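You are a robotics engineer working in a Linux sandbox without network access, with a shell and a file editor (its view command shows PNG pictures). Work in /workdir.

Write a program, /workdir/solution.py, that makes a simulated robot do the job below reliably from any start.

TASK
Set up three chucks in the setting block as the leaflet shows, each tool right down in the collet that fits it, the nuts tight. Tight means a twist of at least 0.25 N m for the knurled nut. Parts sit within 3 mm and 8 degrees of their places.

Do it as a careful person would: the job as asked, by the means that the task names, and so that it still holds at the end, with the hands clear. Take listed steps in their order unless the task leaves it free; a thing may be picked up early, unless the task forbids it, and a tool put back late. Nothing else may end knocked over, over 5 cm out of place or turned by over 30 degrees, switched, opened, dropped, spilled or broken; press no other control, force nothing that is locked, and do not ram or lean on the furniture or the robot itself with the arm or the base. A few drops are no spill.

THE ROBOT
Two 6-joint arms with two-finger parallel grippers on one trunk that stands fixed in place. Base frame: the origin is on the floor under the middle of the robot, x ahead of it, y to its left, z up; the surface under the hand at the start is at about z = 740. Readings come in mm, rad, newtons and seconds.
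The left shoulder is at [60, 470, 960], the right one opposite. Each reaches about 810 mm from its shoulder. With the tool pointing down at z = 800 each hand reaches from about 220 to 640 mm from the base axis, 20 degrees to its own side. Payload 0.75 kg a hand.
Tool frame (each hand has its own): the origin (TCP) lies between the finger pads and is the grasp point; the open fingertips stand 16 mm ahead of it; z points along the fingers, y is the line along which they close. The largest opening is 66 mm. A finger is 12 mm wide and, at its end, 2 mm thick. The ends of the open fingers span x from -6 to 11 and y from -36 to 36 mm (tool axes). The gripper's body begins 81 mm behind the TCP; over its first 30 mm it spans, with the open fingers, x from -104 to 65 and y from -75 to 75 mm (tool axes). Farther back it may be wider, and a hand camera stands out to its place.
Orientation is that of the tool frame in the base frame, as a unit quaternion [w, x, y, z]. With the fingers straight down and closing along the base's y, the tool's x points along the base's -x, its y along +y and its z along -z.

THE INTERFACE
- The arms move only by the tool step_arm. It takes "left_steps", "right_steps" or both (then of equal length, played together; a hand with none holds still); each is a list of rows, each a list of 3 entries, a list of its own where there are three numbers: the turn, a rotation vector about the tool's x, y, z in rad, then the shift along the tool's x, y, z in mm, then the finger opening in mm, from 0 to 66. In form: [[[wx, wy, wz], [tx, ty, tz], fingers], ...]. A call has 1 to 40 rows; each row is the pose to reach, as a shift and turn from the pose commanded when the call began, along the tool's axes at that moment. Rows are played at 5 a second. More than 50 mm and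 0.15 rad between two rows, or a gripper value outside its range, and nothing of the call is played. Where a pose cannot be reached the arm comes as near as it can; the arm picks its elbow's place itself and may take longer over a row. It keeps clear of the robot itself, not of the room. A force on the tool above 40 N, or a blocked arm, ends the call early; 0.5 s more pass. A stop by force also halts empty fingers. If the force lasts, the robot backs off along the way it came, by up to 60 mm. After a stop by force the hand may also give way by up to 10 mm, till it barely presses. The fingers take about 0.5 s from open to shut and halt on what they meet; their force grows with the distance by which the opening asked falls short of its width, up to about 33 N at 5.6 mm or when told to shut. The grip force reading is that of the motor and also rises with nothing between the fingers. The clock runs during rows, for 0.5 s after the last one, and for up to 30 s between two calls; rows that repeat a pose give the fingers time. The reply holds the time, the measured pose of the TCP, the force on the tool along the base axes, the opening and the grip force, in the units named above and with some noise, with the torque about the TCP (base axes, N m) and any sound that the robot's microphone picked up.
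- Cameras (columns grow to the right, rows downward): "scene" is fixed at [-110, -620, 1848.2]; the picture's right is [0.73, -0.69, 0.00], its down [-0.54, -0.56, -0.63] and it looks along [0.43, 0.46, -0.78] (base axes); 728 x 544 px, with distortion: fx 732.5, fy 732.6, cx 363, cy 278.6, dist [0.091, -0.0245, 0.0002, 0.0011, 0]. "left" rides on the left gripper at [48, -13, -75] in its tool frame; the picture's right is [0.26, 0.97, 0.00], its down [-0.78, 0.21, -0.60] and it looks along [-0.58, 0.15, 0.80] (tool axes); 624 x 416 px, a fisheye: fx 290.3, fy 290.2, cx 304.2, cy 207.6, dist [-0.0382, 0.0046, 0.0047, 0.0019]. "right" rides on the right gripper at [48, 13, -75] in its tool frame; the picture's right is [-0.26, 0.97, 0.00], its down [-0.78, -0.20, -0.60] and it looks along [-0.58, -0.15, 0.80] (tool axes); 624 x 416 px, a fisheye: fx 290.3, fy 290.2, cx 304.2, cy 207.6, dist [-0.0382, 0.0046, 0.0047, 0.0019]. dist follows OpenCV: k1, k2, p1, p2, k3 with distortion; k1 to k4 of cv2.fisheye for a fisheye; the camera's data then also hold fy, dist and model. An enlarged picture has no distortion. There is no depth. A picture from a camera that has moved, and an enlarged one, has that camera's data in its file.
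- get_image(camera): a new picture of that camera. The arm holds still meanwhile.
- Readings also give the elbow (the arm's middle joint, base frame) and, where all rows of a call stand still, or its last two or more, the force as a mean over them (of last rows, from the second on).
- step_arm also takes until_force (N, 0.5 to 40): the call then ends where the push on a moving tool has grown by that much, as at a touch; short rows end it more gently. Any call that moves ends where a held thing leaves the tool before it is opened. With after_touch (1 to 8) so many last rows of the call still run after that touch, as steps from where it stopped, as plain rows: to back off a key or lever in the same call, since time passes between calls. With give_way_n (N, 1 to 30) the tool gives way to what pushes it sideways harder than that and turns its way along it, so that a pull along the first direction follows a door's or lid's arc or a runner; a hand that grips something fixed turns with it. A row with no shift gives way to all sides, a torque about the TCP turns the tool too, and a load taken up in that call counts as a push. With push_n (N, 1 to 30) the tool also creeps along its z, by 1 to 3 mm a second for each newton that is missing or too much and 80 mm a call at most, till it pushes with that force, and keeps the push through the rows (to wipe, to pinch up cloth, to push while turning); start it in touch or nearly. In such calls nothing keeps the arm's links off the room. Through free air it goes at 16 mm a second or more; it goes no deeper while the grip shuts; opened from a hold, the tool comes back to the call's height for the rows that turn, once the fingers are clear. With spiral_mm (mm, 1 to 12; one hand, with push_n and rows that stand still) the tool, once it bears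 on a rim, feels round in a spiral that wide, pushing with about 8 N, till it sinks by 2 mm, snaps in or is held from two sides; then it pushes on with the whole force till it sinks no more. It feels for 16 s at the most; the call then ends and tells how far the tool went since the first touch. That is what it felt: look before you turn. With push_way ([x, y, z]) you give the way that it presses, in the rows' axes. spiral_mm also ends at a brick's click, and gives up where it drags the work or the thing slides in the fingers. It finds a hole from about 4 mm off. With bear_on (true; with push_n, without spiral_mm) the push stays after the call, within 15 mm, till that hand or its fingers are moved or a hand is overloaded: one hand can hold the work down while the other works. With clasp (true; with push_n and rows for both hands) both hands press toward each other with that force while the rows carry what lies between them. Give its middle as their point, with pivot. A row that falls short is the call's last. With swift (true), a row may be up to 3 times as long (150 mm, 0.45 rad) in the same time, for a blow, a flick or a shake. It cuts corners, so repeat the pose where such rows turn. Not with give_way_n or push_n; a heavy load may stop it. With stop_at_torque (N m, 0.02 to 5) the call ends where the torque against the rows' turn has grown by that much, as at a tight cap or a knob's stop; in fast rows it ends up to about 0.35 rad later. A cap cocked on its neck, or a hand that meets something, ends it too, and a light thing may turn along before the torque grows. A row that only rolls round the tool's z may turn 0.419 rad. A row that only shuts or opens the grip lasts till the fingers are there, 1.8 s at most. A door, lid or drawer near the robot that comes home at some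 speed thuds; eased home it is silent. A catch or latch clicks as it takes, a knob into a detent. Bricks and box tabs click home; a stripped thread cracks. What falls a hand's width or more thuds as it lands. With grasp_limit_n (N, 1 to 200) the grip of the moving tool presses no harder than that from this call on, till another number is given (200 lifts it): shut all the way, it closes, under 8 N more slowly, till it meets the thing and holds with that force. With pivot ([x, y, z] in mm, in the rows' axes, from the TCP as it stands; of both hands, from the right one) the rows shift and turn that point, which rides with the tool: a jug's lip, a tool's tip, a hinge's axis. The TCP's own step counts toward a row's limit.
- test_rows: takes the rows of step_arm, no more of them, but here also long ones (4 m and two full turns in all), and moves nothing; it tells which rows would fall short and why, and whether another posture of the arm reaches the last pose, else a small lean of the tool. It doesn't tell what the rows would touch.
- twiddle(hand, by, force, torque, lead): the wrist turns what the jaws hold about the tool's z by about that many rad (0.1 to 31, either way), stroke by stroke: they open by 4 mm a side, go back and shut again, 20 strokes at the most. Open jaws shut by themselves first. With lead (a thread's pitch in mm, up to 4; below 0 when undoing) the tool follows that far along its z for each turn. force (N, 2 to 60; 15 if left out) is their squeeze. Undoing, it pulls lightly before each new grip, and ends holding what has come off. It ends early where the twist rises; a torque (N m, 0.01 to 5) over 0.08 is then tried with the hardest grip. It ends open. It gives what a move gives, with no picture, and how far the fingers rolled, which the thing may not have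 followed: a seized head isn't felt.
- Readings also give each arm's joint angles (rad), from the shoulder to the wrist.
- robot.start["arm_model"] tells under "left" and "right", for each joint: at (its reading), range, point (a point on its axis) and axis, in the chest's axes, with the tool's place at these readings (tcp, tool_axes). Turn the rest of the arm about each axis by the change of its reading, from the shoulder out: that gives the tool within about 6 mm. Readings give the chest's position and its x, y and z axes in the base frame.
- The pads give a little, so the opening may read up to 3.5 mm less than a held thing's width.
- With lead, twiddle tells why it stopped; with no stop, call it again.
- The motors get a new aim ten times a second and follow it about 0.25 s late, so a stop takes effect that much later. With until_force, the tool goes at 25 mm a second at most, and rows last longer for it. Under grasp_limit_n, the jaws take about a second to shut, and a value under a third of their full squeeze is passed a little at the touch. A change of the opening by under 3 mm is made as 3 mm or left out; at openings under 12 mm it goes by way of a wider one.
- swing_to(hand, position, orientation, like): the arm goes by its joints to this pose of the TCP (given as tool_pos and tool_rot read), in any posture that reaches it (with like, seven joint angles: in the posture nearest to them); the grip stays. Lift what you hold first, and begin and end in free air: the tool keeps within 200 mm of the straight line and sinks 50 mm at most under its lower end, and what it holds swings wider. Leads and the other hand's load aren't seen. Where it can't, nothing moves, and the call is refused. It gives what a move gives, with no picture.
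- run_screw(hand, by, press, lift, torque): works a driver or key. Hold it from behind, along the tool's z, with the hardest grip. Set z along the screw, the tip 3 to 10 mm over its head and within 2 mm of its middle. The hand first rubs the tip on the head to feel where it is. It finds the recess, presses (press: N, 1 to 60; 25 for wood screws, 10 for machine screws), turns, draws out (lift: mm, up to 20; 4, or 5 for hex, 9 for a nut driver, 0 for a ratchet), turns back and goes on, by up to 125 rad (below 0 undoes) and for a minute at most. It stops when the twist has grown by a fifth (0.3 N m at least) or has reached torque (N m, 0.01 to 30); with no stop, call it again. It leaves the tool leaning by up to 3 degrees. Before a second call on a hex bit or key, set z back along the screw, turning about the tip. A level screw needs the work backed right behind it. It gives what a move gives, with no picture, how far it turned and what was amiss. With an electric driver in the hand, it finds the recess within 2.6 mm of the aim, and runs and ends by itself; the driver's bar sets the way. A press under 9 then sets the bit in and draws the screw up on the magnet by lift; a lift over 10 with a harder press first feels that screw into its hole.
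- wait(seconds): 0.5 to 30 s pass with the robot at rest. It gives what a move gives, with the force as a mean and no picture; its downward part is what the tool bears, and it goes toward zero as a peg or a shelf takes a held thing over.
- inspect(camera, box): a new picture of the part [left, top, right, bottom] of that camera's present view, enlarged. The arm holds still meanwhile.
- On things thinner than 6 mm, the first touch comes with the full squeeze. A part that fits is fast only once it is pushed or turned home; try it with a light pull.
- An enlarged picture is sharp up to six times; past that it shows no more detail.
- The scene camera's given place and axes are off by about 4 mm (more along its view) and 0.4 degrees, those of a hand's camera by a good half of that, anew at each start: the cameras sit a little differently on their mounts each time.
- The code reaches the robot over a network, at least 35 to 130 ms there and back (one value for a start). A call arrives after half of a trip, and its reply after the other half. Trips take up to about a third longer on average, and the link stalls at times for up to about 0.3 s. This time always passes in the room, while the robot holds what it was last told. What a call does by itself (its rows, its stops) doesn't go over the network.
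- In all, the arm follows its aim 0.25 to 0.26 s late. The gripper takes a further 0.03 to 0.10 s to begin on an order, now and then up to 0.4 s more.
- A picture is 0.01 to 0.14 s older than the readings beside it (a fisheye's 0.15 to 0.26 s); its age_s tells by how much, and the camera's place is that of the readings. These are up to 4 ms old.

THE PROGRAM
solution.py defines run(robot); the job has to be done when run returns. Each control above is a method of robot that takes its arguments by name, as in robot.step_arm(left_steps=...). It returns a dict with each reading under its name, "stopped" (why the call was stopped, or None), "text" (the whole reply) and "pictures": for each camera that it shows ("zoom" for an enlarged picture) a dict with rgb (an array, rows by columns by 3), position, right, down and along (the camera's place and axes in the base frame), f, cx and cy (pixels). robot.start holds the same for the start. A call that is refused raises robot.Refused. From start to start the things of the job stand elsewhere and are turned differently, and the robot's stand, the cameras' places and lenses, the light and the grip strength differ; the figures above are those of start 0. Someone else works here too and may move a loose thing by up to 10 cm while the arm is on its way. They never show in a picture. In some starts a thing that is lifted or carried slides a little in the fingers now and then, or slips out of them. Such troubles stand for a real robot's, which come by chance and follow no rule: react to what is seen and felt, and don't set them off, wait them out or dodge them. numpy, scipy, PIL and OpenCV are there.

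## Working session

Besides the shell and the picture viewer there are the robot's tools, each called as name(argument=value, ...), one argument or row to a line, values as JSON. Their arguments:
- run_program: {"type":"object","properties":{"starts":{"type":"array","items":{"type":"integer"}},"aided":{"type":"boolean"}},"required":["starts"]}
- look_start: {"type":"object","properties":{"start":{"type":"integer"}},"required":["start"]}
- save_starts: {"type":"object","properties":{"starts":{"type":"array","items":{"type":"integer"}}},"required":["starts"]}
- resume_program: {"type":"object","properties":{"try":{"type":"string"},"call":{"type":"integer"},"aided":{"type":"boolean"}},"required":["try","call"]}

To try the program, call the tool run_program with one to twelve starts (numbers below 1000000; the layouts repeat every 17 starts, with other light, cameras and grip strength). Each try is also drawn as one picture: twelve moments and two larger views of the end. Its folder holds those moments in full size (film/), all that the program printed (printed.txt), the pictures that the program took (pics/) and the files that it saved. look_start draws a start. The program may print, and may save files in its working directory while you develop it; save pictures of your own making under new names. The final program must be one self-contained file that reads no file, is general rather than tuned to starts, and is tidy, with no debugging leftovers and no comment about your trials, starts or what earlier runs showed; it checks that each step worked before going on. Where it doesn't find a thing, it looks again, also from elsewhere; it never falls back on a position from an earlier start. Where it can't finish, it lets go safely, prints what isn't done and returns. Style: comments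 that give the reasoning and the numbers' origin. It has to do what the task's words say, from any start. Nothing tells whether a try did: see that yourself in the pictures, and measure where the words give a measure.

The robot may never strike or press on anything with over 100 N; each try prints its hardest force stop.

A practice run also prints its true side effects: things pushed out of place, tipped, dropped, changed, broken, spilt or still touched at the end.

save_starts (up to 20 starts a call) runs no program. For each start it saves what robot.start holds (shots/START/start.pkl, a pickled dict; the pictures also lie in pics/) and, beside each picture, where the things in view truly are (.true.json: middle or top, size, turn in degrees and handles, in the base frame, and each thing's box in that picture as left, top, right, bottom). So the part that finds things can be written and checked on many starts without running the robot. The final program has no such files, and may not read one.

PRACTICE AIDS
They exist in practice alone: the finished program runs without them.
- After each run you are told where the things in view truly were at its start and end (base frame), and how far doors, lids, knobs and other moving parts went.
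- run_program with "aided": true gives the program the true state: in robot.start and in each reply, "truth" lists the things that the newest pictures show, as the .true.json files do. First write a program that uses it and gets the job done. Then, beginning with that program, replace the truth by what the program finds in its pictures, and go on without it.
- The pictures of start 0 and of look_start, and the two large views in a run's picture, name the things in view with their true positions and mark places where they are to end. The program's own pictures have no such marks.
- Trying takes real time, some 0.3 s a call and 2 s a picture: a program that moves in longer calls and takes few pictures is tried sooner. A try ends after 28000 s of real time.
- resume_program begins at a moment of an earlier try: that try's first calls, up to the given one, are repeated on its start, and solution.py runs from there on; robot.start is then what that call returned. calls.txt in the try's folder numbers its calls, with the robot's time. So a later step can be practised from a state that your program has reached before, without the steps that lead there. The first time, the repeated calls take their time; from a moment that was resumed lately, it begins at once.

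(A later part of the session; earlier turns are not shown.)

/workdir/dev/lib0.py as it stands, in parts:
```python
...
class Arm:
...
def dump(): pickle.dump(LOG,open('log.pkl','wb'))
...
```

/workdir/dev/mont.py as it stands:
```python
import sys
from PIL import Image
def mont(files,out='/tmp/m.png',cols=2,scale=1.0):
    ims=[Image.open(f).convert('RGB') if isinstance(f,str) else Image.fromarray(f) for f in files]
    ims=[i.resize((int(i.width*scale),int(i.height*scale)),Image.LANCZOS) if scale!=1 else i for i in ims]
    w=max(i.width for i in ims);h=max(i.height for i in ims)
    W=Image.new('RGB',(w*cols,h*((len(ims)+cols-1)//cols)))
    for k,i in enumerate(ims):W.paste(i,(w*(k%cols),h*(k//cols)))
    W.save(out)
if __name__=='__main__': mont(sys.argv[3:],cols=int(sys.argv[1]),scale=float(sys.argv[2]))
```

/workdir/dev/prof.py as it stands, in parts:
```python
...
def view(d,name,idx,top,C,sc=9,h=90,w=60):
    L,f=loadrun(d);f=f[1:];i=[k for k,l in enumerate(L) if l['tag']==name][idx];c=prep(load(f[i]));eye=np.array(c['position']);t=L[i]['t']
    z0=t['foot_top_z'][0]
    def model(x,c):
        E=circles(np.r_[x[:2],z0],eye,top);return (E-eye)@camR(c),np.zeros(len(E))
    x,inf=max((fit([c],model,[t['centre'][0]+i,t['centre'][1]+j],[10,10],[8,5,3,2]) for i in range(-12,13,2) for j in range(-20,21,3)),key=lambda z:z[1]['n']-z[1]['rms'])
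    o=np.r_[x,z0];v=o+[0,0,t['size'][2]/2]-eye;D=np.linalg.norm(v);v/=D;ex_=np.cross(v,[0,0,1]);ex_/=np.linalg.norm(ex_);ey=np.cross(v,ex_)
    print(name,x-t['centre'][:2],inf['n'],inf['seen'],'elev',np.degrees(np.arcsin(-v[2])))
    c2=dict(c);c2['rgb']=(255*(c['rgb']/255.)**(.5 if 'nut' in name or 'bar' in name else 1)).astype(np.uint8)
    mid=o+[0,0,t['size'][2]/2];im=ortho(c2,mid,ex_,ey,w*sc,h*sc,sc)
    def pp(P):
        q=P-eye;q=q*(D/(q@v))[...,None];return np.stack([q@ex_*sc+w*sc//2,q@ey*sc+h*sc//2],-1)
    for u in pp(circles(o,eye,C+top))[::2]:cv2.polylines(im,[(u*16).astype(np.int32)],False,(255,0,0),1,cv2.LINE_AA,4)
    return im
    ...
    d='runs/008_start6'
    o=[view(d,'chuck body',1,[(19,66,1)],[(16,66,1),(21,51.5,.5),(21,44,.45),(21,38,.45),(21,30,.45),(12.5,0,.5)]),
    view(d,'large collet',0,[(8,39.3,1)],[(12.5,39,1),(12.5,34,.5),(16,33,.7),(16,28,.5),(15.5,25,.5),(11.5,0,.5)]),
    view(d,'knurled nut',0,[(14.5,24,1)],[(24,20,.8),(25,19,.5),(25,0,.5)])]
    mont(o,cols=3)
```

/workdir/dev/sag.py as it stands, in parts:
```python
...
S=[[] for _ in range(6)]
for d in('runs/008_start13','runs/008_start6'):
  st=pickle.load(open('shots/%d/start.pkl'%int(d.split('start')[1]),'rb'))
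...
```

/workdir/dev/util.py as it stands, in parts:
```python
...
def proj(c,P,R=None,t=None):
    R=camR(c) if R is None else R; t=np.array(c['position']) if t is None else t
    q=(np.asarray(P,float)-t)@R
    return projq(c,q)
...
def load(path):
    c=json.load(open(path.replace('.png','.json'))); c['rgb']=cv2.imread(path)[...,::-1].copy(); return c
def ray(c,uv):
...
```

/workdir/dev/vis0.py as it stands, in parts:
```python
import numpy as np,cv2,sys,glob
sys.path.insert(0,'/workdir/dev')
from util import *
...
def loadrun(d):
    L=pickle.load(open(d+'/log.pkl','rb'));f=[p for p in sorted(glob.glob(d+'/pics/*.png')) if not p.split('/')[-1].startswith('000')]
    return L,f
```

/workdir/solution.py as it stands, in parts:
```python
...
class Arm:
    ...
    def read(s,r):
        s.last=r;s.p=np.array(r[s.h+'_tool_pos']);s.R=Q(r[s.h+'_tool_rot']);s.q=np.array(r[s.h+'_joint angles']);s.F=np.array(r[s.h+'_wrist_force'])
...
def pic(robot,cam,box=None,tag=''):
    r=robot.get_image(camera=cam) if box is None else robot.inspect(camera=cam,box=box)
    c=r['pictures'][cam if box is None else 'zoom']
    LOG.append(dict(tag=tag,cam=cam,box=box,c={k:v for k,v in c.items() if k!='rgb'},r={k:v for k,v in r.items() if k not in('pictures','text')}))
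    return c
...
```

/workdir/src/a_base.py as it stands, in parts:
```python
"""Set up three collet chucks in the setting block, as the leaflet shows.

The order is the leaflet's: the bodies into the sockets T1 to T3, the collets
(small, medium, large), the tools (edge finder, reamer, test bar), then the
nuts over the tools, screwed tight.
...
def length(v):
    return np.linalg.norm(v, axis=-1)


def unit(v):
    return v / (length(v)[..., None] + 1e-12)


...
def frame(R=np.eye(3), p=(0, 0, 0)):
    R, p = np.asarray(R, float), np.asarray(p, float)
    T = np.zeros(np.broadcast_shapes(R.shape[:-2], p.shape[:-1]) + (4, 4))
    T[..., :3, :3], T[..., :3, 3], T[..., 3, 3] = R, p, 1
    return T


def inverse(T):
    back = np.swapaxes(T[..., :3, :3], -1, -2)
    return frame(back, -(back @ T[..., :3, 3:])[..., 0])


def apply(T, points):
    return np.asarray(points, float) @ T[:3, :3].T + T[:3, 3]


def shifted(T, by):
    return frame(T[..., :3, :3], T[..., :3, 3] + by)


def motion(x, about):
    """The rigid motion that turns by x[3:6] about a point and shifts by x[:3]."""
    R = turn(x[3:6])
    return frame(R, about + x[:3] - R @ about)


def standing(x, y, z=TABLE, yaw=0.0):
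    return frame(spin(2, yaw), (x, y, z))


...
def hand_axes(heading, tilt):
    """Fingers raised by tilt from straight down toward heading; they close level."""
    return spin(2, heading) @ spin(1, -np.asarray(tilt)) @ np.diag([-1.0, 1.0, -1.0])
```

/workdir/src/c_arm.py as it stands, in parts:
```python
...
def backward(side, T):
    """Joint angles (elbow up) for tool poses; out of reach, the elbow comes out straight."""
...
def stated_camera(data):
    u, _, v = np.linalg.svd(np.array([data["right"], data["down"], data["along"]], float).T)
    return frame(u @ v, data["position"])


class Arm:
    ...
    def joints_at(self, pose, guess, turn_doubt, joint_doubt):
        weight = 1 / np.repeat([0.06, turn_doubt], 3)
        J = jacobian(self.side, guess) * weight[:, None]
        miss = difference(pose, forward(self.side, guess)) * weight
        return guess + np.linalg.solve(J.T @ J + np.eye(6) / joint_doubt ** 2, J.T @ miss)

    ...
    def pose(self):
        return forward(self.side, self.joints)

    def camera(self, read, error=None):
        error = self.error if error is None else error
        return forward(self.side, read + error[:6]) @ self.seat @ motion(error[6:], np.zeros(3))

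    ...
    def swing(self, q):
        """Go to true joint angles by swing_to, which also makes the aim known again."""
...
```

View /tmp/m.png

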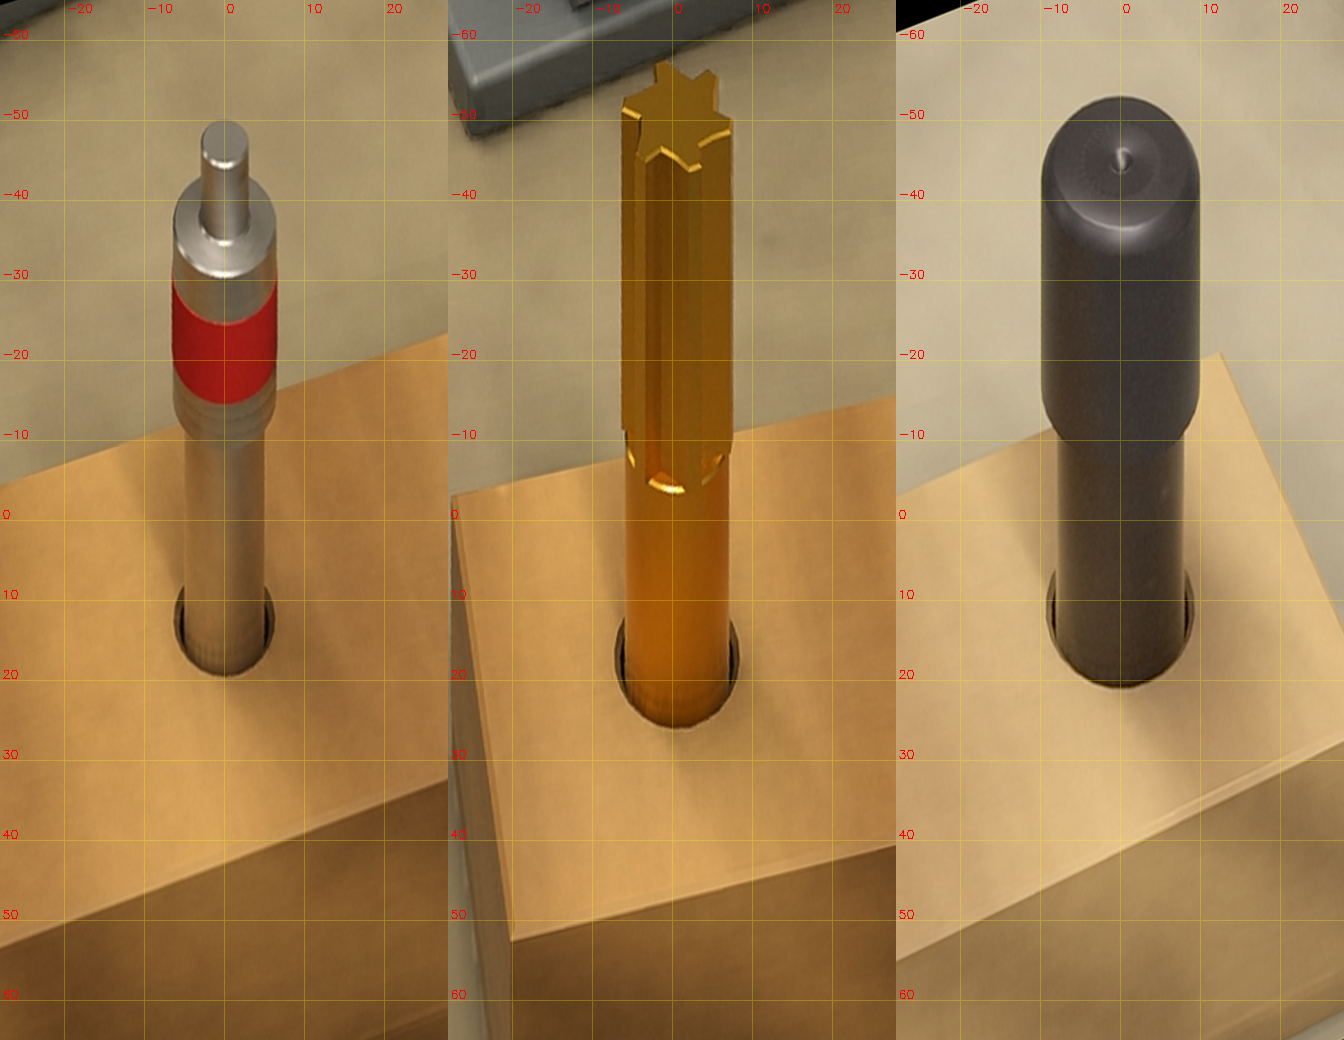

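```bash
cd /workdir; cat > src/b_shapes.py <<'E'
# -------------------------------------------------------------------- shapes
# Sizes were read off enlarged pictures of the parts. An edge is handled as a
# short run of 5 points; shapes give the edges that an eye would see of them.

def straight_edges(a, b, step):
    a, b = np.array(a, float), np.array(b, float)
    n = max(1, int(round(length(b - a) / step)))
    return (a + (np.arange(5 * n)[:, None] + 0.5) / (5 * n) * (b - a)).reshape(n, 5, 3)


def round_edges(radius, z, n, first=0.0, last=2 * np.pi):
    a = first + (last - first) * (np.arange(5 * n) + 0.5) / (5 * n)
    return np.stack([radius * np.cos(a), radius * np.sin(a), z + 0 * a], -1).reshape(n, 5, 3)


def flatted_edges(radius, flat, z):
    """The outline of a round shank with two flats across x."""
    a = np.arccos(flat / radius)
    half = 0.9 * radius * np.sin(a)
    side = np.concatenate([straight_edges((flat, -half, z), (flat, half, z), half / 2),
                           round_edges(radius, z, 8, a + 0.04, np.pi - a - 0.04)])
    return np.concatenate([side, side * [-1, -1, 1]])


def box_distance(P, low, high):
    d = np.maximum(np.array(low) - P, P - np.array(high))
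    return length(np.maximum(d, 0)) + np.minimum(d.max(-1), 0)


class Lathe:
    """A turned part: its foot is at z = 0 and its axis is z.

    profile: the closed section (radius, z). rings: (radius, z) of edges that show.
    flanks: (radius, z, radius, z) of cones whose outlines show.
    """

    GRAIN = 4

    def __init__(self, name, profile, rings, flanks, weight):
        self.name, self.rings, self.flanks, self.weight = name, rings, flanks, weight
        self.profile = np.array(profile, float)
        self.radius, self.height = self.profile.max(0)
        size = (int((self.height + 8) * self.GRAIN), int((self.radius + 4) * self.GRAIN))
        solid = np.zeros(size, np.uint8)
        corners = np.round((self.profile + [0, 4]) * self.GRAIN * 16).astype(np.int32)
        cv2.fillPoly(solid, [corners], 1, shift=4)
        self.field = (cv2.distanceTransform(1 - solid, cv2.DIST_L2, 5)
                      - cv2.distanceTransform(solid, cv2.DIST_L2, 5)) / self.GRAIN
        self.points = np.concatenate([
            round_edges(r, z, 3).reshape(-1, 3)
            for r0, z0, r1, z1 in flanks
            for r, z in np.linspace((r0, z0), (r1, z1), 2 + int(abs(z1 - z0) / 8))])

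    def distance(self, P):
        row, column = (P[..., 2] + 4) * self.GRAIN, np.hypot(P[..., 0], P[..., 1]) * self.GRAIN
        i = np.clip(row, 0, self.field.shape[0] - 1)
        j = np.minimum(column, self.field.shape[1] - 1)
        beyond = np.hypot(row - i, column - j) / self.GRAIN
        return self.field[np.rint(i).astype(int), np.rint(j).astype(int)] + beyond

    def edges(self, eye):
        found = [round_edges(r, z, int(10 + r * 0.7)) for r, z in self.rings]
        away, bearing = np.hypot(eye[0], eye[1]), np.arctan2(eye[1], eye[0])
        for r0, z0, r1, z1 in self.flanks:
            cosine = (r0 + (r1 - r0) / (z1 - z0) * (eye[2] - z0)) / (away + 1e-9)
            if abs(cosine) < 0.97:
                for a in bearing + np.arccos(cosine) * np.array([-1, 1]):
                    c, s = np.cos(a), np.sin(a)
                    found.append(straight_edges((r0 * c, r0 * s, z0), (r1 * c, r1 * s, z1), 4))
        return np.concatenate(found)


class Body(Lathe):
    """The chuck body: a turned part whose shank has two flats."""

    SHANK, FLAT, SHANK_LENGTH = 12.5, 10.4, 32.0

    def __init__(self):
        super().__init__(
            "chuck body",
            [(0, 0), (11.7, 0), (12.5, 0.8), (12.5, 32), (21, 32), (21, 40), (19, 42), (21, 44),
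             (21, 52), (19, 52), (19, 66), (16, 66), (12, 38), (0, 38)],
            [(20.8, 32.3), (21, 40), (21, 44), (20.8, 51.7), (18.7, 65.6), (16, 65.5)],
            [(21, 33, 21, 39), (21, 45, 21, 51), (19, 53, 19, 65)], 2.9)
        shank = [flatted_edges(self.SHANK, self.FLAT, z)[:, 2] for z in (0, 8, 16, 24)]
        self.points = np.concatenate([self.points] + shank)

    def distance(self, P):
        cut = np.minimum(np.abs(P[..., 0]) - self.FLAT, self.SHANK_LENGTH - P[..., 2])
        return np.maximum(super().distance(P), cut)

    def edges(self, eye):
        foot = flatted_edges(self.SHANK, self.FLAT, 0.6)
        rim = round_edges(self.SHANK, 0, 36).reshape(-1, 3)
        rim[:, 0] = rim[:, 0].clip(-self.FLAT, self.FLAT)
        sight = rim[:, :2] - eye[:2]
        across = (sight[:, 0] * eye[1] - sight[:, 1] * eye[0]) / length(sight)
        outline = [straight_edges(rim[k] + 2 * UP, rim[k] + 30 * UP, 4)
                   for k in (across.argmin(), across.argmax())]
        return np.concatenate([super().edges(eye), foot] + outline)


class Slab:
    """A block with its foot at z = 0, its long side along y and a row of round holes."""

    weight = 0.0

    def __init__(self, name, width, span, height, holes=()):
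        self.name, self.height, self.holes = name, height, holes
        self.half = np.array([width, span]) / 2
        self.radius = length(self.half)

    def distance(self, P):
        return box_distance(P, np.r_[-self.half, 0], np.r_[self.half, self.height])

    def outline(self, z):
        corners = np.c_[self.half * [[-1, -1], [1, -1], [1, 1], [-1, 1]], [z] * 4]
        return np.concatenate([straight_edges(a + (b - a) * 0.02, b - (b - a) * 0.02, length(b - a) ** 0.6 / 2)
                               for a, b in zip(corners, np.roll(corners, -1, 0))])

    def edges(self, eye):
        return np.concatenate([self.outline(self.height)]
                              + [round_edges(r, self.height, 14) + [0, y, 0] for y, r in self.holes])


class SettingBlock(Slab):
    """The bolted block: three flatted sockets, T1 at +y, on a flange."""

    SOCKETS = (75.0, 0.0, -75.0)
    RADIUS, FLAT, CHAMFER = 12.7, 10.6, 0.5

    def __init__(self):
        super().__init__("setting block", 56, 216, 40)

    def distance(self, P):
        y = P[..., 1] - np.clip(np.rint(P[..., 1] / 75), -1, 1) * 75
        socket = np.minimum(self.RADIUS - np.hypot(P[..., 0], y), self.FLAT - np.abs(P[..., 0]))
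        # The flange is 8 thick; its bolts' heads stand 5 more above it.
        return np.minimum(np.maximum(super().distance(P), socket),
                          np.maximum(box_distance(P, (-46, -112, 0), (46, 112, 13)), socket))

    def edges(self, eye):
        found = [self.outline(self.height)]
        for y in self.SOCKETS:
            inner = flatted_edges(self.RADIUS, self.FLAT, self.height - self.CHAMFER) + [0, y, 0]
            outer = flatted_edges(self.RADIUS + self.CHAMFER, self.FLAT + self.CHAMFER, self.height) + [0, y, 0]
            # Where the chamfer faces the eye, the dark of the hole begins at its inner edge.
            normal = np.cross(outer[:, 2] - inner[:, 2], inner[:, -1] - inner[:, 0])
            faces = (normal * (eye - inner[:, 2])).sum(1) > 0
            found.append(np.where(faces[:, None, None], inner, outer))
        return np.concatenate(found)


def collet(name, bore):
    return Lathe(name,
                 [(bore, 0), (11.5, 0), (15.3, 26), (14, 27), (16, 29.5), (16, 34), (12.5, 34),
                  (12.5, 39), (11.5, 40), (bore + 1, 40), (bore, 39)],
                 [(11.5, 0.4), (15.3, 26), (16, 29.5), (15.8, 33.5), (12.2, 39.2), (bore + 0.3, 39.2)],
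                 [(11.7, 1, 15.2, 25), (16, 30, 16, 33)], 1.1)


BODY = Body()
COLLETS = [collet("small collet", 5), collet("medium collet", 6.5), collet("large collet", 8)]
TOOLS = [
    Lathe("edge finder",
          [(0, 0), (4.2, 0), (5, 0.8), (5, 57), (6.5, 58), (6.5, 78), (3, 78), (3, 88), (0, 88)],
          [(4.9, 0.6), (6.5, 62.7), (6.5, 72.6), (6.4, 77.8), (2.9, 87.8)],
          [(5, 2, 5, 56), (6.5, 59, 6.5, 77), (3, 79, 3, 87)], 0.5),
    Lathe("reamer",
          [(0, 0), (5.7, 0), (6.5, 0.8), (6.5, 56), (7, 57), (7, 96), (0, 96)],
          [(6.4, 0.6), (6, 95.8)], [(6.5, 2, 6.5, 55), (6.7, 58, 6.7, 95)], 0.9),
    Lathe("test bar",
          [(0, 0), (7.2, 0), (8, 0.8), (8, 57), (10, 58), (10, 82), (8, 84), (0, 84)],
          [(7.9, 0.6), (9.9, 58), (9.7, 82.4)], [(8, 2, 8, 56), (10, 59, 10, 81)], 1.5)]
NUT = Lathe("knurled nut",
            [(19.3, 0), (25, 0), (25, 18), (24, 20), (21, 23.5), (14.5, 24), (14.2, 20), (19.3, 18)],
            [(24.6, 0.3), (23.8, 20), (14.4, 23.7)], [(24.8, 1, 24.8, 17)], 1.4)
BLOCK = SettingBlock()
TOOL_BLOCK = Slab("tool block", 48, 160, 34)
CHUCK_BLOCK = Slab("chuck block", 60, 200, 30, [(-66, 13.5), (0, 13.5), (66, 13.5)])


class Thing:
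    """A shape at a pose. In a hand, in_hand is its pose in the tool frame."""

    def __init__(self, shape, pose):
        self.shape, self.pose = shape, pose
        self.in_hand = None

    @property
    def middle(self):
        return apply(self.pose, (0, 0, self.shape.height / 2))

    def distance(self, P):
        return self.shape.distance((P - self.pose[:3, 3]) @ self.pose[:3, :3])


class Gripper:
    """The hand's shape at an opening, in the tool frame (measured on pictures of it)."""

    # A finger along z: its span in x, and its thickness outward from the pad.
    FINGER_Z = [-72, -62, -47, -32, 0, 16]
    FINGER = [[-22, -25, -28, -22, -8, -3], [22, 27, 33, 23, 13, 9], [25, 25, 25, 24, 9, 2.5]]
    # Rails, motor, wrist, a second camera's case, the hand camera with its stalk.
    BOXES = [((-22, -75, -100), (22, 75, -72)), ((-25, -22, -135), (25, 22, -100)),
             ((-32, -32, -235), (32, 32, -135)), ((-110, -25, -140), (-22, 25, -95)),
             ((22, -24, -95), (67, 24, -69))]
    height, radius = 0.0, 250.0

    def __init__(self, opening):
        self.opening = opening

    def distance(self, P):
        """Roughly, and of the fingers alone: enough to tell what they hide."""
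        low, high, thick = (np.interp(P[..., 2], self.FINGER_Z, v) for v in self.FINGER)
        out = np.abs(P[..., 1]) - self.opening / 2
        return np.maximum.reduce([low - P[..., 0], P[..., 0] - high, -out, out - thick, P[..., 2] - 16]) - 1.2

    def finger_points(self):
        found = []
        for z in np.r_[16:-10:-4.0, -12:-73:-7.5]:
            low, high, thick = (np.interp(z, self.FINGER_Z, v) for v in self.FINGER)
            for x in np.linspace(low, high, 3 + int((high - low) / 12)):
                found += [(x, side * (self.opening / 2 + y), z) for y in (0, thick) for side in (-1, 1)]
        return np.array(found)

    @classmethod
    def case_points(cls):
        found = []
        for low, high in cls.BOXES:
            axes = [np.linspace(a, b, 2 + int((b - a) / 14)) for a, b in zip(low, high)]
            grid = np.stack(np.meshgrid(*axes), -1).reshape(-1, 3)
            found.append(grid[box_distance(grid, low, high) > -0.1])
        return np.concatenate(found)


E
cat > src/d_sight.py <<'E'
# --------------------------------------------------------------------- sight

class Picture:
    """A picture with its lens and the best estimate of where it was taken from."""

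    def __init__(self, data, pose, hidden_by=()):
        self.rgb, self.pose, self.hidden_by = data["rgb"], pose, list(hidden_by)
        self.focal = np.array([data["f"], data.get("fy", data["f"])])
        self.centre = np.array([data["cx"], data["cy"]])
        self.fisheye, self.dist = data.get("model") == "fisheye", data.get("dist")
        self.size = np.array(self.rgb.shape[1::-1])
        # The root evens out the contrast between the black and the bright parts.
        self.soft = cv2.GaussianBlur(np.sqrt(self.rgb.astype(np.float32) / 255 + 0.02), (0, 0), 0.7)

    @property
    def eye(self):
        return self.pose[:3, 3]

    def project(self, P):
        q = (np.asarray(P, float) - self.eye) @ self.pose[:3, :3]
        if self.fisheye:
            r = length(q[..., :2]) + 1e-12
            a = np.arctan2(r, q[..., 2])
            xy = q[..., :2] * (a * np.polyval(np.r_[self.dist[::-1], 1], a * a) / r)[..., None]
        else:
            xy = q[..., :2] / np.maximum(q[..., 2:], 1e-3)
            if self.dist is not None:
                k1, k2, p1, p2, k3 = self.dist
                xy = xy.clip(-1.5, 1.5)
                x, y = xy[..., 0], xy[..., 1]
                r2 = x * x + y * y
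                xy = xy * (1 + r2 * (k1 + r2 * (k2 + r2 * k3)))[..., None] + np.stack(
                    [2 * p1 * x * y + p2 * (r2 + 2 * x * x), p1 * (r2 + 2 * y * y) + 2 * p2 * x * y], -1)
        return xy * self.focal + self.centre

    def slopes(self, P):
        """Pixels per mm of a point's shift along x, y and z: (..., 3, 2)."""
        return (self.project(P[..., None, :] + 0.01 * np.eye(3)) - self.project(P)[..., None, :]) / 0.01

    def scale(self, P):
        return float(np.linalg.svd(self.slopes(np.asarray(P, float)))[1].mean())

    def shows(self, pixels, margin=4):
        inside = ((pixels > margin) & (pixels < self.size - 1 - margin)).all(-1)
        # A fisheye's picture is black beyond its circle.
        return inside & (length(pixels - self.centre) < 1.03 * self.focal[0]) if self.fisheye else inside

    def sample(self, image, pixels):
        flat = np.asarray(pixels, np.float32).reshape(-1, 2)
        padded = np.resize(flat, (-(-len(flat) // 512) * 512, 2)).reshape(-1, 512, 2)
        values = cv2.remap(image, padded, None, cv2.INTER_LINEAR, borderMode=cv2.BORDER_REPLICATE)
        return values.reshape(-1, *image.shape[2:])[:len(flat)].reshape(pixels.shape[:-1] + image.shape[2:])

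    def unhidden(self, P, things):
        """Which points have a free line of sight past the things."""
        sight = unit(self.eye - P)
        free = np.ones(len(P), bool)
        for thing in list(things) + self.hidden_by:
            reach = np.hypot(thing.shape.radius, thing.shape.height / 2) + 1
            nearest = ((thing.middle - P) * sight).sum(1)
            near = free & (nearest > -reach) & (length(P + nearest[:, None] * sight - thing.middle) < reach)
            if near.any():
                first = np.maximum(nearest[near] - reach, 1.0)
                last = np.minimum(nearest[near] + reach, length(self.eye - P[near]))
                t = first[:, None] + (last - first)[:, None] * np.linspace(0, 1, 40) ** 1.3
                free[near] = thing.distance(P[near, None] + t[..., None] * sight[near, None]).min(1) > -0.45
        return free

    def edges_of(self, things, others=()):
        """The things' edges that this picture should show, in the base frame."""
        E = np.concatenate([apply(t.pose, t.shape.edges(apply(inverse(t.pose), self.eye))) for t in things])
        E = E[self.shows(self.project(E[:, 2]))]
        return E[self.unhidden(E[:, 2], list(things) + list(others))]

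    def match(self, E, reach):
        """Seek each edge across its run, up to reach pixels: its normal, offset and strength."""
        pixels = self.project(E)
        along = unit(pixels[:, -1] - pixels[:, 0])
        normal = np.stack([-along[:, 1], along[:, 0]], 1)
        step = max(0.5, reach / 16)
        k = max(1, int(round(1 / step)))
        offsets = step * np.arange(-int(reach / step) - k - 1, int(reach / step) + k + 2)
        profile = self.sample(self.soft, pixels[:, :, None] + offsets[:, None] * normal[:, None, None]).mean(1)
        rise, offsets = length(profile[:, 2 * k:] - profile[:, :-2 * k]), offsets[k:-k]
        peaks = np.zeros_like(rise)
        peaks[:, 1:-1] = rise[:, 1:-1] * ((rise[:, 1:-1] >= rise[:, 2:]) & (rise[:, 1:-1] > rise[:, :-2]))
        # The root keeps a glint from outbidding the edge that lies where it should.
        best = np.argmax(np.sqrt(peaks) * np.exp(-(offsets / reach) ** 2), 1).clip(1, len(offsets) - 2)
        before, top, after = (rise[np.arange(len(E)), best + i] for i in (-1, 0, 1))
        offset = offsets[best] + step * np.clip((after - before) / (2 * (2 * top - before - after) + 1e-9), -0.5, 0.5)
        return normal, offset, peaks[np.arange(len(E)), best]


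class Fit:
    """The rigid motion that lays the edges of some things onto pictures.

    doubt: a 6 x n matrix whose columns are the shifts and turns (about the point
    pivot) that are thought possible, one standard deviation each.
    reaches: how far edges are sought in each round, in mm.
    """

    EDGE = 0.025      # the least rise over two pixels that counts as an edge; grain stays below it

    def __init__(self, pictures, things, doubt, reaches, others=(), pivot=None, start=None):
        self.things, self.doubt = things, doubt
        self.pivot = things[0].middle if pivot is None else pivot
        self.u = np.zeros(doubt.shape[1]) if start is None else np.array(start, float)
        self.seen = self.good = 0
        self.edges, self.information = [], np.zeros((6, 6))
        for reach in reaches:
            if not self.improve(pictures, others, reach):
                break

    @property
    def move(self):
        return motion(self.doubt @ self.u, self.pivot)

    @property
    def share(self):
        """The share of the edges in view that were found where they belong."""
        return self.good / max(self.seen, 12)

    @property
    def poses(self):
        return [self.move @ thing.pose for thing in self.things]

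    def improve(self, pictures, others, reach):
        moved = [Thing(thing.shape, pose) for thing, pose in zip(self.things, self.poses)]
        pivot = apply(self.move, self.pivot)
        rows, self.edges = [], []
        for picture in pictures:
            E = picture.edges_of(moved, others)
            self.edges.append(E)
            if len(E):
                scale = picture.scale(E[:, 2].mean(0))
                pixels = max(reach * scale, 2.0)
                normal, offset, rise = picture.match(E, pixels)
                per_mm = (picture.slopes(E[:, 2]) * normal[:, None]).sum(-1)
                # An edge is good to about half a pixel, or to the 0.15 mm of the shapes.
                rows.append(np.c_[per_mm, np.cross(E[:, 2] - pivot, per_mm), offset, rise,
                                  np.tile([pixels, np.hypot(0.5, 0.15 * scale)], (len(E), 1))])
        if not rows:
            self.seen = self.good = 0
            return False
        rows = np.concatenate(rows)
        J, (offset, rise, pixels, noise) = rows[:, :6], rows[:, 6:].T
        A, change = J @ self.doubt, np.zeros(len(self.u))
        for share in (0.5, 0.35, 0.25, 0.2):
            width = np.maximum(share * pixels, noise)
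            weight = np.minimum(rise / (2 * self.EDGE), 1) ** 2 / (1 + ((offset - A @ change) / width) ** 2) ** 2
            weight /= 4 * width ** 2
            self.covariance = np.linalg.inv((A.T * weight) @ A + np.eye(len(self.u)))
            change = self.covariance @ ((A.T * weight) @ offset - self.u)
        self.u = self.u + change
        self.information = (J.T * weight) @ J
        self.found = (np.abs(offset - A @ change) < 2 * noise) & (rise > self.EDGE)
        self.seen, self.good = len(rows), int(self.found.sum())
        return True


def doubts(x=0, y=0, z=0, roll=0, pitch=0, yaw=0, axes=np.eye(3)):
    """Standard deviations along and about some axes, as a Fit takes them."""
    sizes = np.array([x, y, z, roll, pitch, yaw], float)
    return (np.kron(np.eye(2), axes) * sizes)[:, sizes > 0]


class Grain:
    """The lie of a picture's edges, blurred, to score a shape at many places at once."""

    def __init__(self, picture, blur):
        self.picture = picture
        dx, dy = (cv2.Sobel(picture.soft, cv2.CV_32F, *d, scale=1 / 8) for d in ((1, 0), (0, 1)))
        xx, yy, xy = (dx * dx).sum(2), (dy * dy).sum(2), (dx * dy).sum(2)
        # Doubled angles, so that clutter scores zero; every clear edge counts alike.
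        lie = np.stack([xx - yy, 2 * xy], -1) / (xx + yy + Fit.EDGE ** 2)[..., None]
        self.lie = cv2.GaussianBlur(lie, (0, 0), max(blur, 0.5))

    def score(self, E, shifts):
        """The mean agreement of the edges E with the picture, for each shift (mm)."""
        picture = self.picture
        pixels = picture.project(E)
        along = unit(pixels[:, -1] - pixels[:, 0])
        wanted = -np.stack([along[:, 0] ** 2 - along[:, 1] ** 2, 2 * along[:, 0] * along[:, 1]], 1)
        at = pixels[:, 2, None].astype(np.float32) + shifts.astype(np.float32) @ picture.slopes(E[:, 2]).astype(np.float32)
        return np.einsum("gsi,gi->s", picture.sample(self.lie, at), wanted.astype(np.float32)) / len(E)


def grid(half, step, axes=np.eye(3)[:2]):
    """Shifts that fill a square, or a cube if three axes are given."""
    marks = np.arange(-half + step / 2, half, step)
    return np.stack(np.meshgrid(*[marks] * len(axes)), -1).reshape(-1, len(axes)) @ np.array(axes)


E
cat > dev/build.py <<'E'
import sys,glob
def build(extra=None,out='/workdir/solution.py',dev=True):
    s=''.join(open(f).read() for f in sorted(glob.glob('/workdir/src/*.py')))
    if dev:s+='\n\n'+open('/workdir/dev/hooks.py').read()
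    if extra:s+='\n\n'+open(extra).read()
    open(out,'w').write(s.rstrip()+'\n')
if __name__=='__main__':
    a=sys.argv[1:]
    if a and a[0]=='final':build(dev=False)
    else:build(a[0] if a else None)
E
cat > dev/hooks.py <<'E'
# ---- dev hooks
import pickle, time
np.set_printoptions(precision=2,suppress=True,linewidth=200)
_OUT=[None]
def say(*a):
    if _OUT[0] is None:_OUT[0]=open('out.txt','w')
    print(*a,file=_OUT[0],flush=True)
E
cat > dev/S.py <<'E'
import sys,glob,json,pickle,time
sys.path.insert(0,'/workdir/dev')
exec(compile(''.join(open(f).read() for f in sorted(glob.glob('/workdir/src/*.py'))),'src','exec'))
from mont import mont
np.set_printoptions(precision=2,suppress=True,linewidth=200)
def loadpic(path,pose=None):
    c=json.load(open(path.replace('.png','.json')));c['rgb']=cv2.imread(path)[...,::-1].copy()
    return Picture(c,stated_camera(c) if pose is None else pose)
def draw(pic,E,good=None,s=1,im=None,gamma=.8):
    if im is None:im=cv2.resize((255*(pic.rgb/255.)**gamma).astype(np.uint8),None,fx=s,fy=s,interpolation=cv2.INTER_CUBIC)
    for i,u in enumerate(pic.project(E)):
        if np.abs(u).max()<3000:cv2.polylines(im,[(((u[1:4]+.5)*s-.5)*16).astype(np.int32)],False,(0,255,0) if good is None or good[i] else (255,0,0),1,cv2.LINE_AA,4)
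    return im
SHAPES={s.name:s for s in [BODY,NUT,BLOCK,TOOL_BLOCK,CHUCK_BLOCK]+COLLETS+TOOLS}
E
cat > /tmp/t.py <<'E'
import sys;sys.path.insert(0,'dev')
from S import *
from vis0 import loadrun
d='runs/008_start13'
L,f=loadrun(d);f=f[1:];o=[]
for name in('chuck body','medium collet','knurled nut','edge finder','reamer','test bar'):
    i=[k for k,l in enumerate(L) if l['tag']==name][0];p=loadpic(f[i]);t=L[i]['t']
    th=Thing(SHAPES[name],standing(*t['centre'][:2],t['foot_top_z'][0],t['yaw']*DEG+np.pi/2))
    t0=time.time();g=Grain(p,p.scale(th.middle)*.7);E=p.edges_of([th]);sh=grid(24,1.);sc=g.score(E,sh);b=sh[sc.argmax()];th.pose=shifted(th.pose,b);t1=time.time()
    F=Fit([p],[th],doubts(5,5,0,0,0,.2),[1.5,1,.6,.6]);print(name,b,sc.max(),np.sort(sc)[-len(sc)//10],F.u,F.good,F.seen,t1-t0,time.time()-t1)
    u=p.project(th.middle).astype(int);im=draw(p,F.edges[0],F.found,1.5);x=int(u[0]*1.5);y=int(u[1]*1.5);o.append(im[max(0,y-330):y+330,max(0,x-220):x+220])
mont(o,cols=3)
E
python3 /tmp/t.py
```

```text
chuck body [-0.5  5.5  0. ] 0.37262592 0.106275834 [ 0.  -0.   0.3] 118 131 0.057447195053100586 0.009458303451538086
medium collet [-0.5  4.5  0. ] 0.2947273 0.07602131 [ 0.1 -0.   0. ] 76 90 0.045403242111206055 0.007109403610229492
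knurled nut [0.5 3.5 0. ] 0.35517985 0.0916234 [-0.1 -0.1  0. ] 28 49 0.033814430236816406 0.0051996707916259766
edge finder [1.5 2.5 0. ] 0.23308772 0.025103776 [0. 0. 0.] 66 85 0.034851789474487305 0.008009910583496094
reamer [10.5 22.5  0. ] 0.29737085 0.06951863 [-0.  -0.1 -0. ] 19 41 0.03312397003173828 0.005814075469970703
test bar [1.5 2.5 0. ] 0.2881662 0.054411 [ 0.1 -0.   0. ] 40 70 0.033304691314697266 0.00593876838684082
```

View /tmp/m.png

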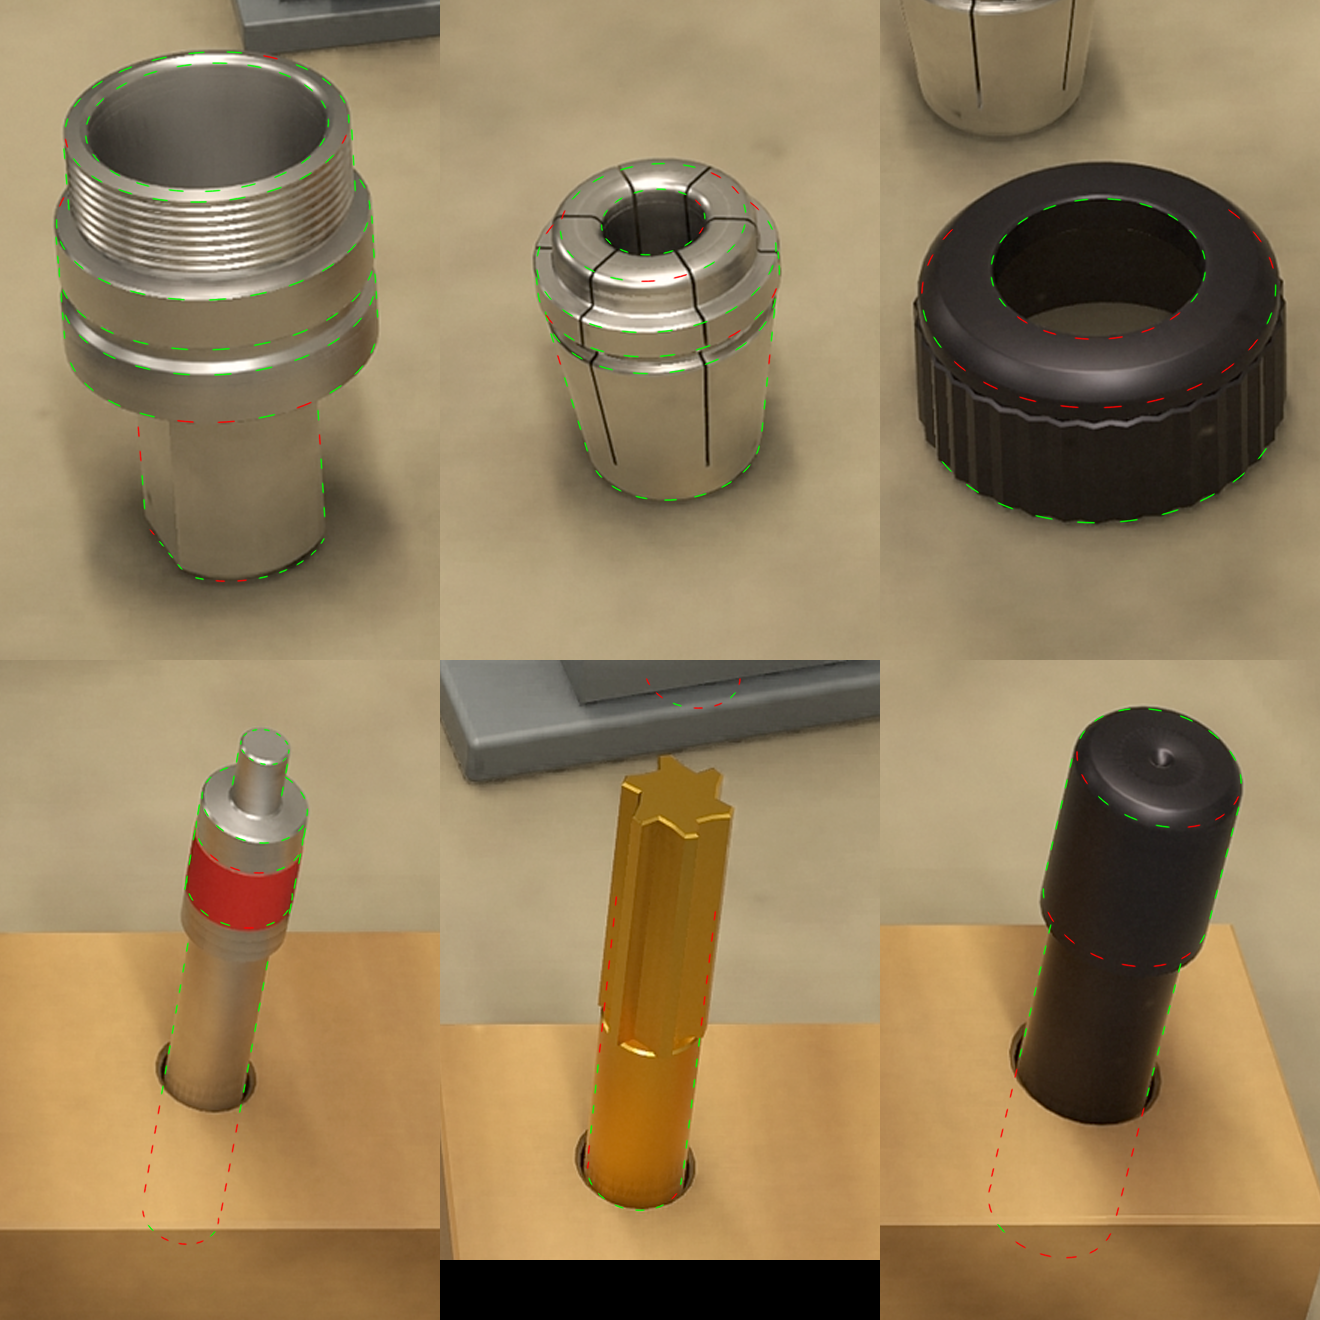

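```bash
cd /workdir; cat > /tmp/t.py <<'E'
import sys;sys.path.insert(0,'dev')
from vis0 import *
for d in sorted(glob.glob('runs/00*')):
    try:L=pickle.load(open(d+'/log.pkl','rb'))
    except: continue
    st=pickle.load(open('shots/%d/start.pkl'%int(d.split('start')[1]),'rb'));n={}
    for l in L:
        if l.get('box') is None or n.get(l['cam'],0)>2:continue
        n[l['cam']]=n.get(l['cam'],0)+1
        c0=dict(st['pictures'][l['cam']]);c=l['c'];b=l['box']
        for k in('position','right','down','along'):c0[k]=c[k]
        W,H=(728,544) if l['cam']=='scene' else (624,624)
        uv=proj(c0,np.array(c['position'])+ray(c,[[0,0],[W,0],[W/2,H/2],[0,H],[W,H]]))
        print(d[5:],l['cam'],b,'f %.0f'%c['f'],uv.round().astype(int).tolist())
E
python3 /tmp/t.py; python3 - <<'E'
from PIL import Image;import glob,collections
print(collections.Counter(Image.open(f).size for f in glob.glob('/workdir/runs/00*/pics/*zoom.png')))
E
```

```text
003_start2 right [200, 60, 450, 260] f 596 [[205, 33], [446, 41], [333, 146], [192, 289], [461, 285]]
003_start2 scene [250, 200, 500, 450] f 1527 [[207, 200], [543, 200], [375, 325], [207, 451], [544, 452]]
004_start13 scene [265, 232, 331, 298] f 5178 [[254, 232], [342, 232], [298, 265], [254, 298], [342, 298]]
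004_start13 scene [371, 252, 439, 320] f 5030 [[359, 252], [451, 252], [405, 286], [359, 320], [451, 320]]
004_start13 scene [452, 393, 544, 484] f 3801 [[437, 392], [559, 393], [498, 438], [437, 484], [560, 486]]
004_start6 scene [257, 198, 320, 260] f 5715 [[247, 198], [330, 198], [289, 229], [247, 260], [330, 260]]
004_start6 scene [241, 292, 317, 367] f 4729 [[229, 292], [329, 292], [279, 330], [228, 367], [329, 367]]
004_start6 scene [441, 331, 525, 415] f 4235 [[426, 331], [540, 331], [483, 373], [427, 415], [540, 416]]
008_start13 scene [348, 227, 540, 419] f 1785 [[315, 227], [574, 227], [444, 323], [315, 420], [575, 421]]
008_start13 scene [384, 249, 475, 340] f 3757 [[368, 249], [491, 249], [429, 295], [368, 340], [491, 341]]
008_start13 scene [410, 304, 512, 405] f 3398 [[393, 304], [529, 304], [461, 355], [393, 405], [530, 406]]
008_start6 scene [354, 194, 537, 377] f 1938 [[322, 194], [570, 193], [445, 286], [322, 377], [570, 378]]
008_start6 scene [383, 217, 470, 304] f 4074 [[368, 217], [485, 217], [426, 261], [368, 304], [485, 304]]
008_start6 scene [419, 265, 514, 361] f 3696 [[402, 265], [531, 265], [466, 313], [402, 361], [532, 362]]
009_start13 scene [323, 134, 539, 350] f 1587 [[286, 134], [578, 133], [430, 243], [286, 351], [577, 351]]
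009_start13 scene [434, 209, 529, 305] f 3567 [[417, 209], [547, 209], [481, 257], [417, 305], [547, 305]]
009_start13 scene [323, 134, 539, 350] f 1587 [[286, 134], [578, 133], [430, 243], [286, 351], [577, 351]]
Counter({(728, 543): 73, (624, 624): 1})
```

```bash
cd /workdir; python3 - <<'E'
import re
s=open('src/b_shapes.py').read()
s=s.replace('''    flanks: (radius, z, radius, z) of cones whose outlines show.
    """''','''    flanks: (radius, z, radius, z) of cones whose outlines show.
    domes: (radius, z of the centre, own radius) of rounded upper shoulders.
    """''')
s=s.replace('''    def __init__(self, name, profile, rings, flanks, weight):
        self.name, self.rings, self.flanks, self.weight = name, rings, flanks, weight
''','''    def __init__(self, name, weight, profile, rings, flanks, domes=()):
        self.name, self.weight = name, weight
        self.rings, self.flanks, self.domes = rings, flanks, domes
''')
s=s.replace('''                    found.append(straight_edges((r0 * c, r0 * s, z0), (r1 * c, r1 * s, z1), 4))
''','''                    found.append(straight_edges((r0 * c, r0 * s, z0), (r1 * c, r1 * s, z1), 4))
        for r, z, size in self.domes:
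            core = round_edges(r, z, int(14 + r))
            outward = unit(core * [1, 1, 0])
            slope = np.arctan(((core - eye) * outward).sum(-1) / (eye[2] - z + 1e-9))[..., None]
            found.append((core + size * (np.cos(slope) * outward + np.sin(slope) * UP))[slope[:, 2, 0] > -0.1])
''')
s=s.replace('''            "chuck body",
''','''            "chuck body", 2.9,
''').replace("(19, 53, 19, 65)], 2.9)","(19, 53, 19, 65)])")
a=s.index('def collet(');b=s.index('BLOCK = SettingBlock()')
s=s[:a]+'''def collet(name, bore):
    return Lathe(name, 1.1,
                 [(bore, 0), (11.5, 0), (15.3, 26), (14, 27), (16, 29.5), (16, 34), (12.5, 34),
                  (12.5, 38.5), (11, 40), (bore + 1, 40), (bore, 39)],
                 [(11.5, 0.4), (15.3, 26), (16, 29.5), (15.8, 33.5), (bore + 0.3, 39.2)],
                 [(11.7, 1, 15.2, 25), (16, 30, 16, 33)], [(10.5, 38, 2)])


BODY = Body()
COLLETS = [collet("small collet", 5), collet("medium collet", 6.5), collet("large collet", 8)]
TOOLS = [
    Lathe("edge finder", 0.5,
          [(0, 0), (4.2, 0), (5, 0.8), (5, 57), (6.5, 58), (6.5, 78), (3, 78), (3, 88), (0, 88)],
          [(4.9, 0.6), (6.5, 62.2), (6.5, 72.2), (6.4, 77.8), (2.9, 87.8)],
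          [(5, 2, 5, 56), (6.5, 59, 6.5, 77), (3, 79, 3, 87)]),
    Lathe("reamer", 0.9,
          [(0, 0), (5.7, 0), (6.5, 0.8), (6.5, 56), (7, 57), (7, 96), (0, 96)],
          [(6.4, 0.6), (6, 95.8)], [(6.5, 2, 6.5, 55), (6.7, 58, 6.7, 95)]),
    Lathe("test bar", 1.5,
          [(0, 0), (7.2, 0), (8, 0.8), (8, 57), (10, 58), (10, 82), (8, 84), (0, 84)],
          [(7.9, 0.6)], [(8, 2, 8, 56), (10, 59, 10, 81)], [(8, 81.8, 2)])]
NUT = Lathe("knurled nut", 1.4,
            [(19.3, 0), (25, 0), (25, 18), (24, 18), (23.5, 21), (21, 23.5), (14.5, 24), (14.2, 20), (19.3, 18)],
            [(24.6, 0.3), (14.4, 23.7)], [(24.8, 1, 24.8, 17)], [(19.4, 19.2, 4.6)])
'''+s[b:]
open('src/b_shapes.py','w').write(s)
E
cat >> src/d_sight.py <<'E'
def seek(picture, things, moves, shifts, blur, others=()):
    """Score the things after each of the moves and then each of the shifts; best first."""
    grain = Grain(picture, blur * picture.scale(things[0].middle))
    E = picture.edges_of(things, others)
    found = []
    for move in moves if len(E) else ():
        scores = grain.score(apply(move, E), shifts)
        found.append((scores.max(), frame(p=shifts[scores.argmax()]) @ move))
    return [move for _, move in sorted(found, key=lambda f: -f[0])]


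def best_fit(pictures, things, moves, doubt, reaches, others=()):
    """Fit from each of several first guesses and keep the one that finds most edges."""
    fits = [Fit(pictures, [Thing(t.shape, move @ t.pose) for t in things], doubt, reaches, others)
            for move in list(moves) or [np.eye(4)]]
    return max(fits, key=lambda fit: fit.good)


class Camera:
    """Takes pictures, whole or enlarged round given points. arm is None for the scene camera."""

    def __init__(self, robot, arm=None):
        self.robot, self.arm = robot, arm
        self.name = arm.side if arm else "scene"
        data = robot.start["pictures"][self.name]
        self.view = Picture(data, stated_camera(data))

    def aimed(self):
        """The camera's present view, for projecting into."""
        if self.arm:
            self.view.pose = self.arm.camera(self.arm.read)
        return self.view

    def take(self, around=None, margin=0.0):
        if around is None:
            return self.develop(self.robot.get_image(camera=self.name)["pictures"][self.name])
        view = self.aimed()
        pixels = view.project(around)
        margin *= view.scale(np.mean(around, 0))
        low, high = pixels.min(0) - margin, pixels.max(0) + margin
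        # Past six times an enlargement shows no more.
        half = np.minimum(max((high - low).max(), view.size[0] / 6), view.size - 2) / 2
        middle = np.clip((low + high) / 2, half, view.size - 1 - half)
        return self.enlarge(np.r_[middle - half, middle + half])

    def enlarge(self, box):
        reply = self.robot.inspect(camera=self.name, box=[int(round(v)) for v in box])
        return self.develop(reply["pictures"]["zoom"])

    def develop(self, data):
        arm = self.arm
        if not arm:
            return Picture(data, self.view.pose)
        # The camera's stated place tells where the joints have crept to meanwhile.
        tool = stated_camera(data) @ inverse(arm.seat)
        arm.read = arm.joints_at(tool, arm.read, turn_doubt=1e-4, joint_doubt=3e-3)
        picture = Picture(data, arm.camera(arm.read), [Thing(Gripper(arm.gap), arm.pose)])
        picture.read = arm.read
        return picture

    def mosaic(self, corners, per_mm):
        """One fine picture of a region, pieced together from enlargements."""
        view = self.aimed()
        zoom = np.clip(per_mm / view.scale(corners.mean(0)), 1.5, 6)
        outline = cv2.convexHull(view.project(corners).astype(np.float32))
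        low = np.maximum(outline.min((0, 1)), 0)
        high = np.minimum(outline.max((0, 1)), view.size - 1)
        tile = view.size / zoom
        counts = np.ceil((high - low) / (tile - 3)).astype(int)
        tiles = []
        for x in np.linspace(low[0], max(high[0] - tile[0], low[0]), counts[0]):
            for y in np.linspace(low[1], max(high[1] - tile[1], low[1]), counts[1]):
                box = np.minimum([x, y] + tile * [[0, 0], [1, 0], [1, 1], [0, 1]], view.size - 1)
                if cv2.intersectConvexConvex(outline, box.astype(np.float32))[0] > 0.02 * tile.prod():
                    tiles.append(self.enlarge(np.r_[box[0], box[2]]))
        focal = np.mean([t.focal[0] for t in tiles])
        low = np.min([-t.centre / t.focal for t in tiles], 0) * focal
        high = np.max([(t.size - t.centre) / t.focal for t in tiles], 0) * focal
        size = tuple(int(v) for v in high - low)
        canvas = np.zeros(size[::-1] + (3,), np.uint8)
        for t in tiles:
            warp = np.c_[np.diag(focal / t.focal), -t.centre * focal / t.focal - low]
            cv2.warpAffine(t.rgb, warp, size, canvas, borderMode=cv2.BORDER_TRANSPARENT)
        return Picture({"rgb": canvas, "f": focal, "cx": -low[0], "cy": -low[1]}, view.pose)


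E
cat > dev/x1.py <<'E'
def run(robot):
    t0=time.time()
    arms={s:Arm(robot,s) for s in('left','right')}
    for s,sg in(('right',-1),('left',1)):
        q=backward(s,frame(hand_axes(-sg*60*DEG,0),(130,sg*230,1080)));arms[s].swing(q)
    cam=Camera(robot)
    corners=np.array([[x,y,z] for x in(210,680) for y in(-480,380) for z in(740,810)],float)
    r=robot.get_image(camera='scene')
    m=cam.mosaic(corners,1.6)
    cv2.imwrite('mosaic.png',m.rgb[...,::-1])
    pickle.dump(dict(f=m.focal[0],cx=m.centre[0],cy=m.centre[1],pose=m.pose,truth=r.get('truth'),t=(t0,time.time())),open('mosaic.pkl','wb'))
E
python3 dev/build.py dev/x1.py
```

```text
(no output)
```

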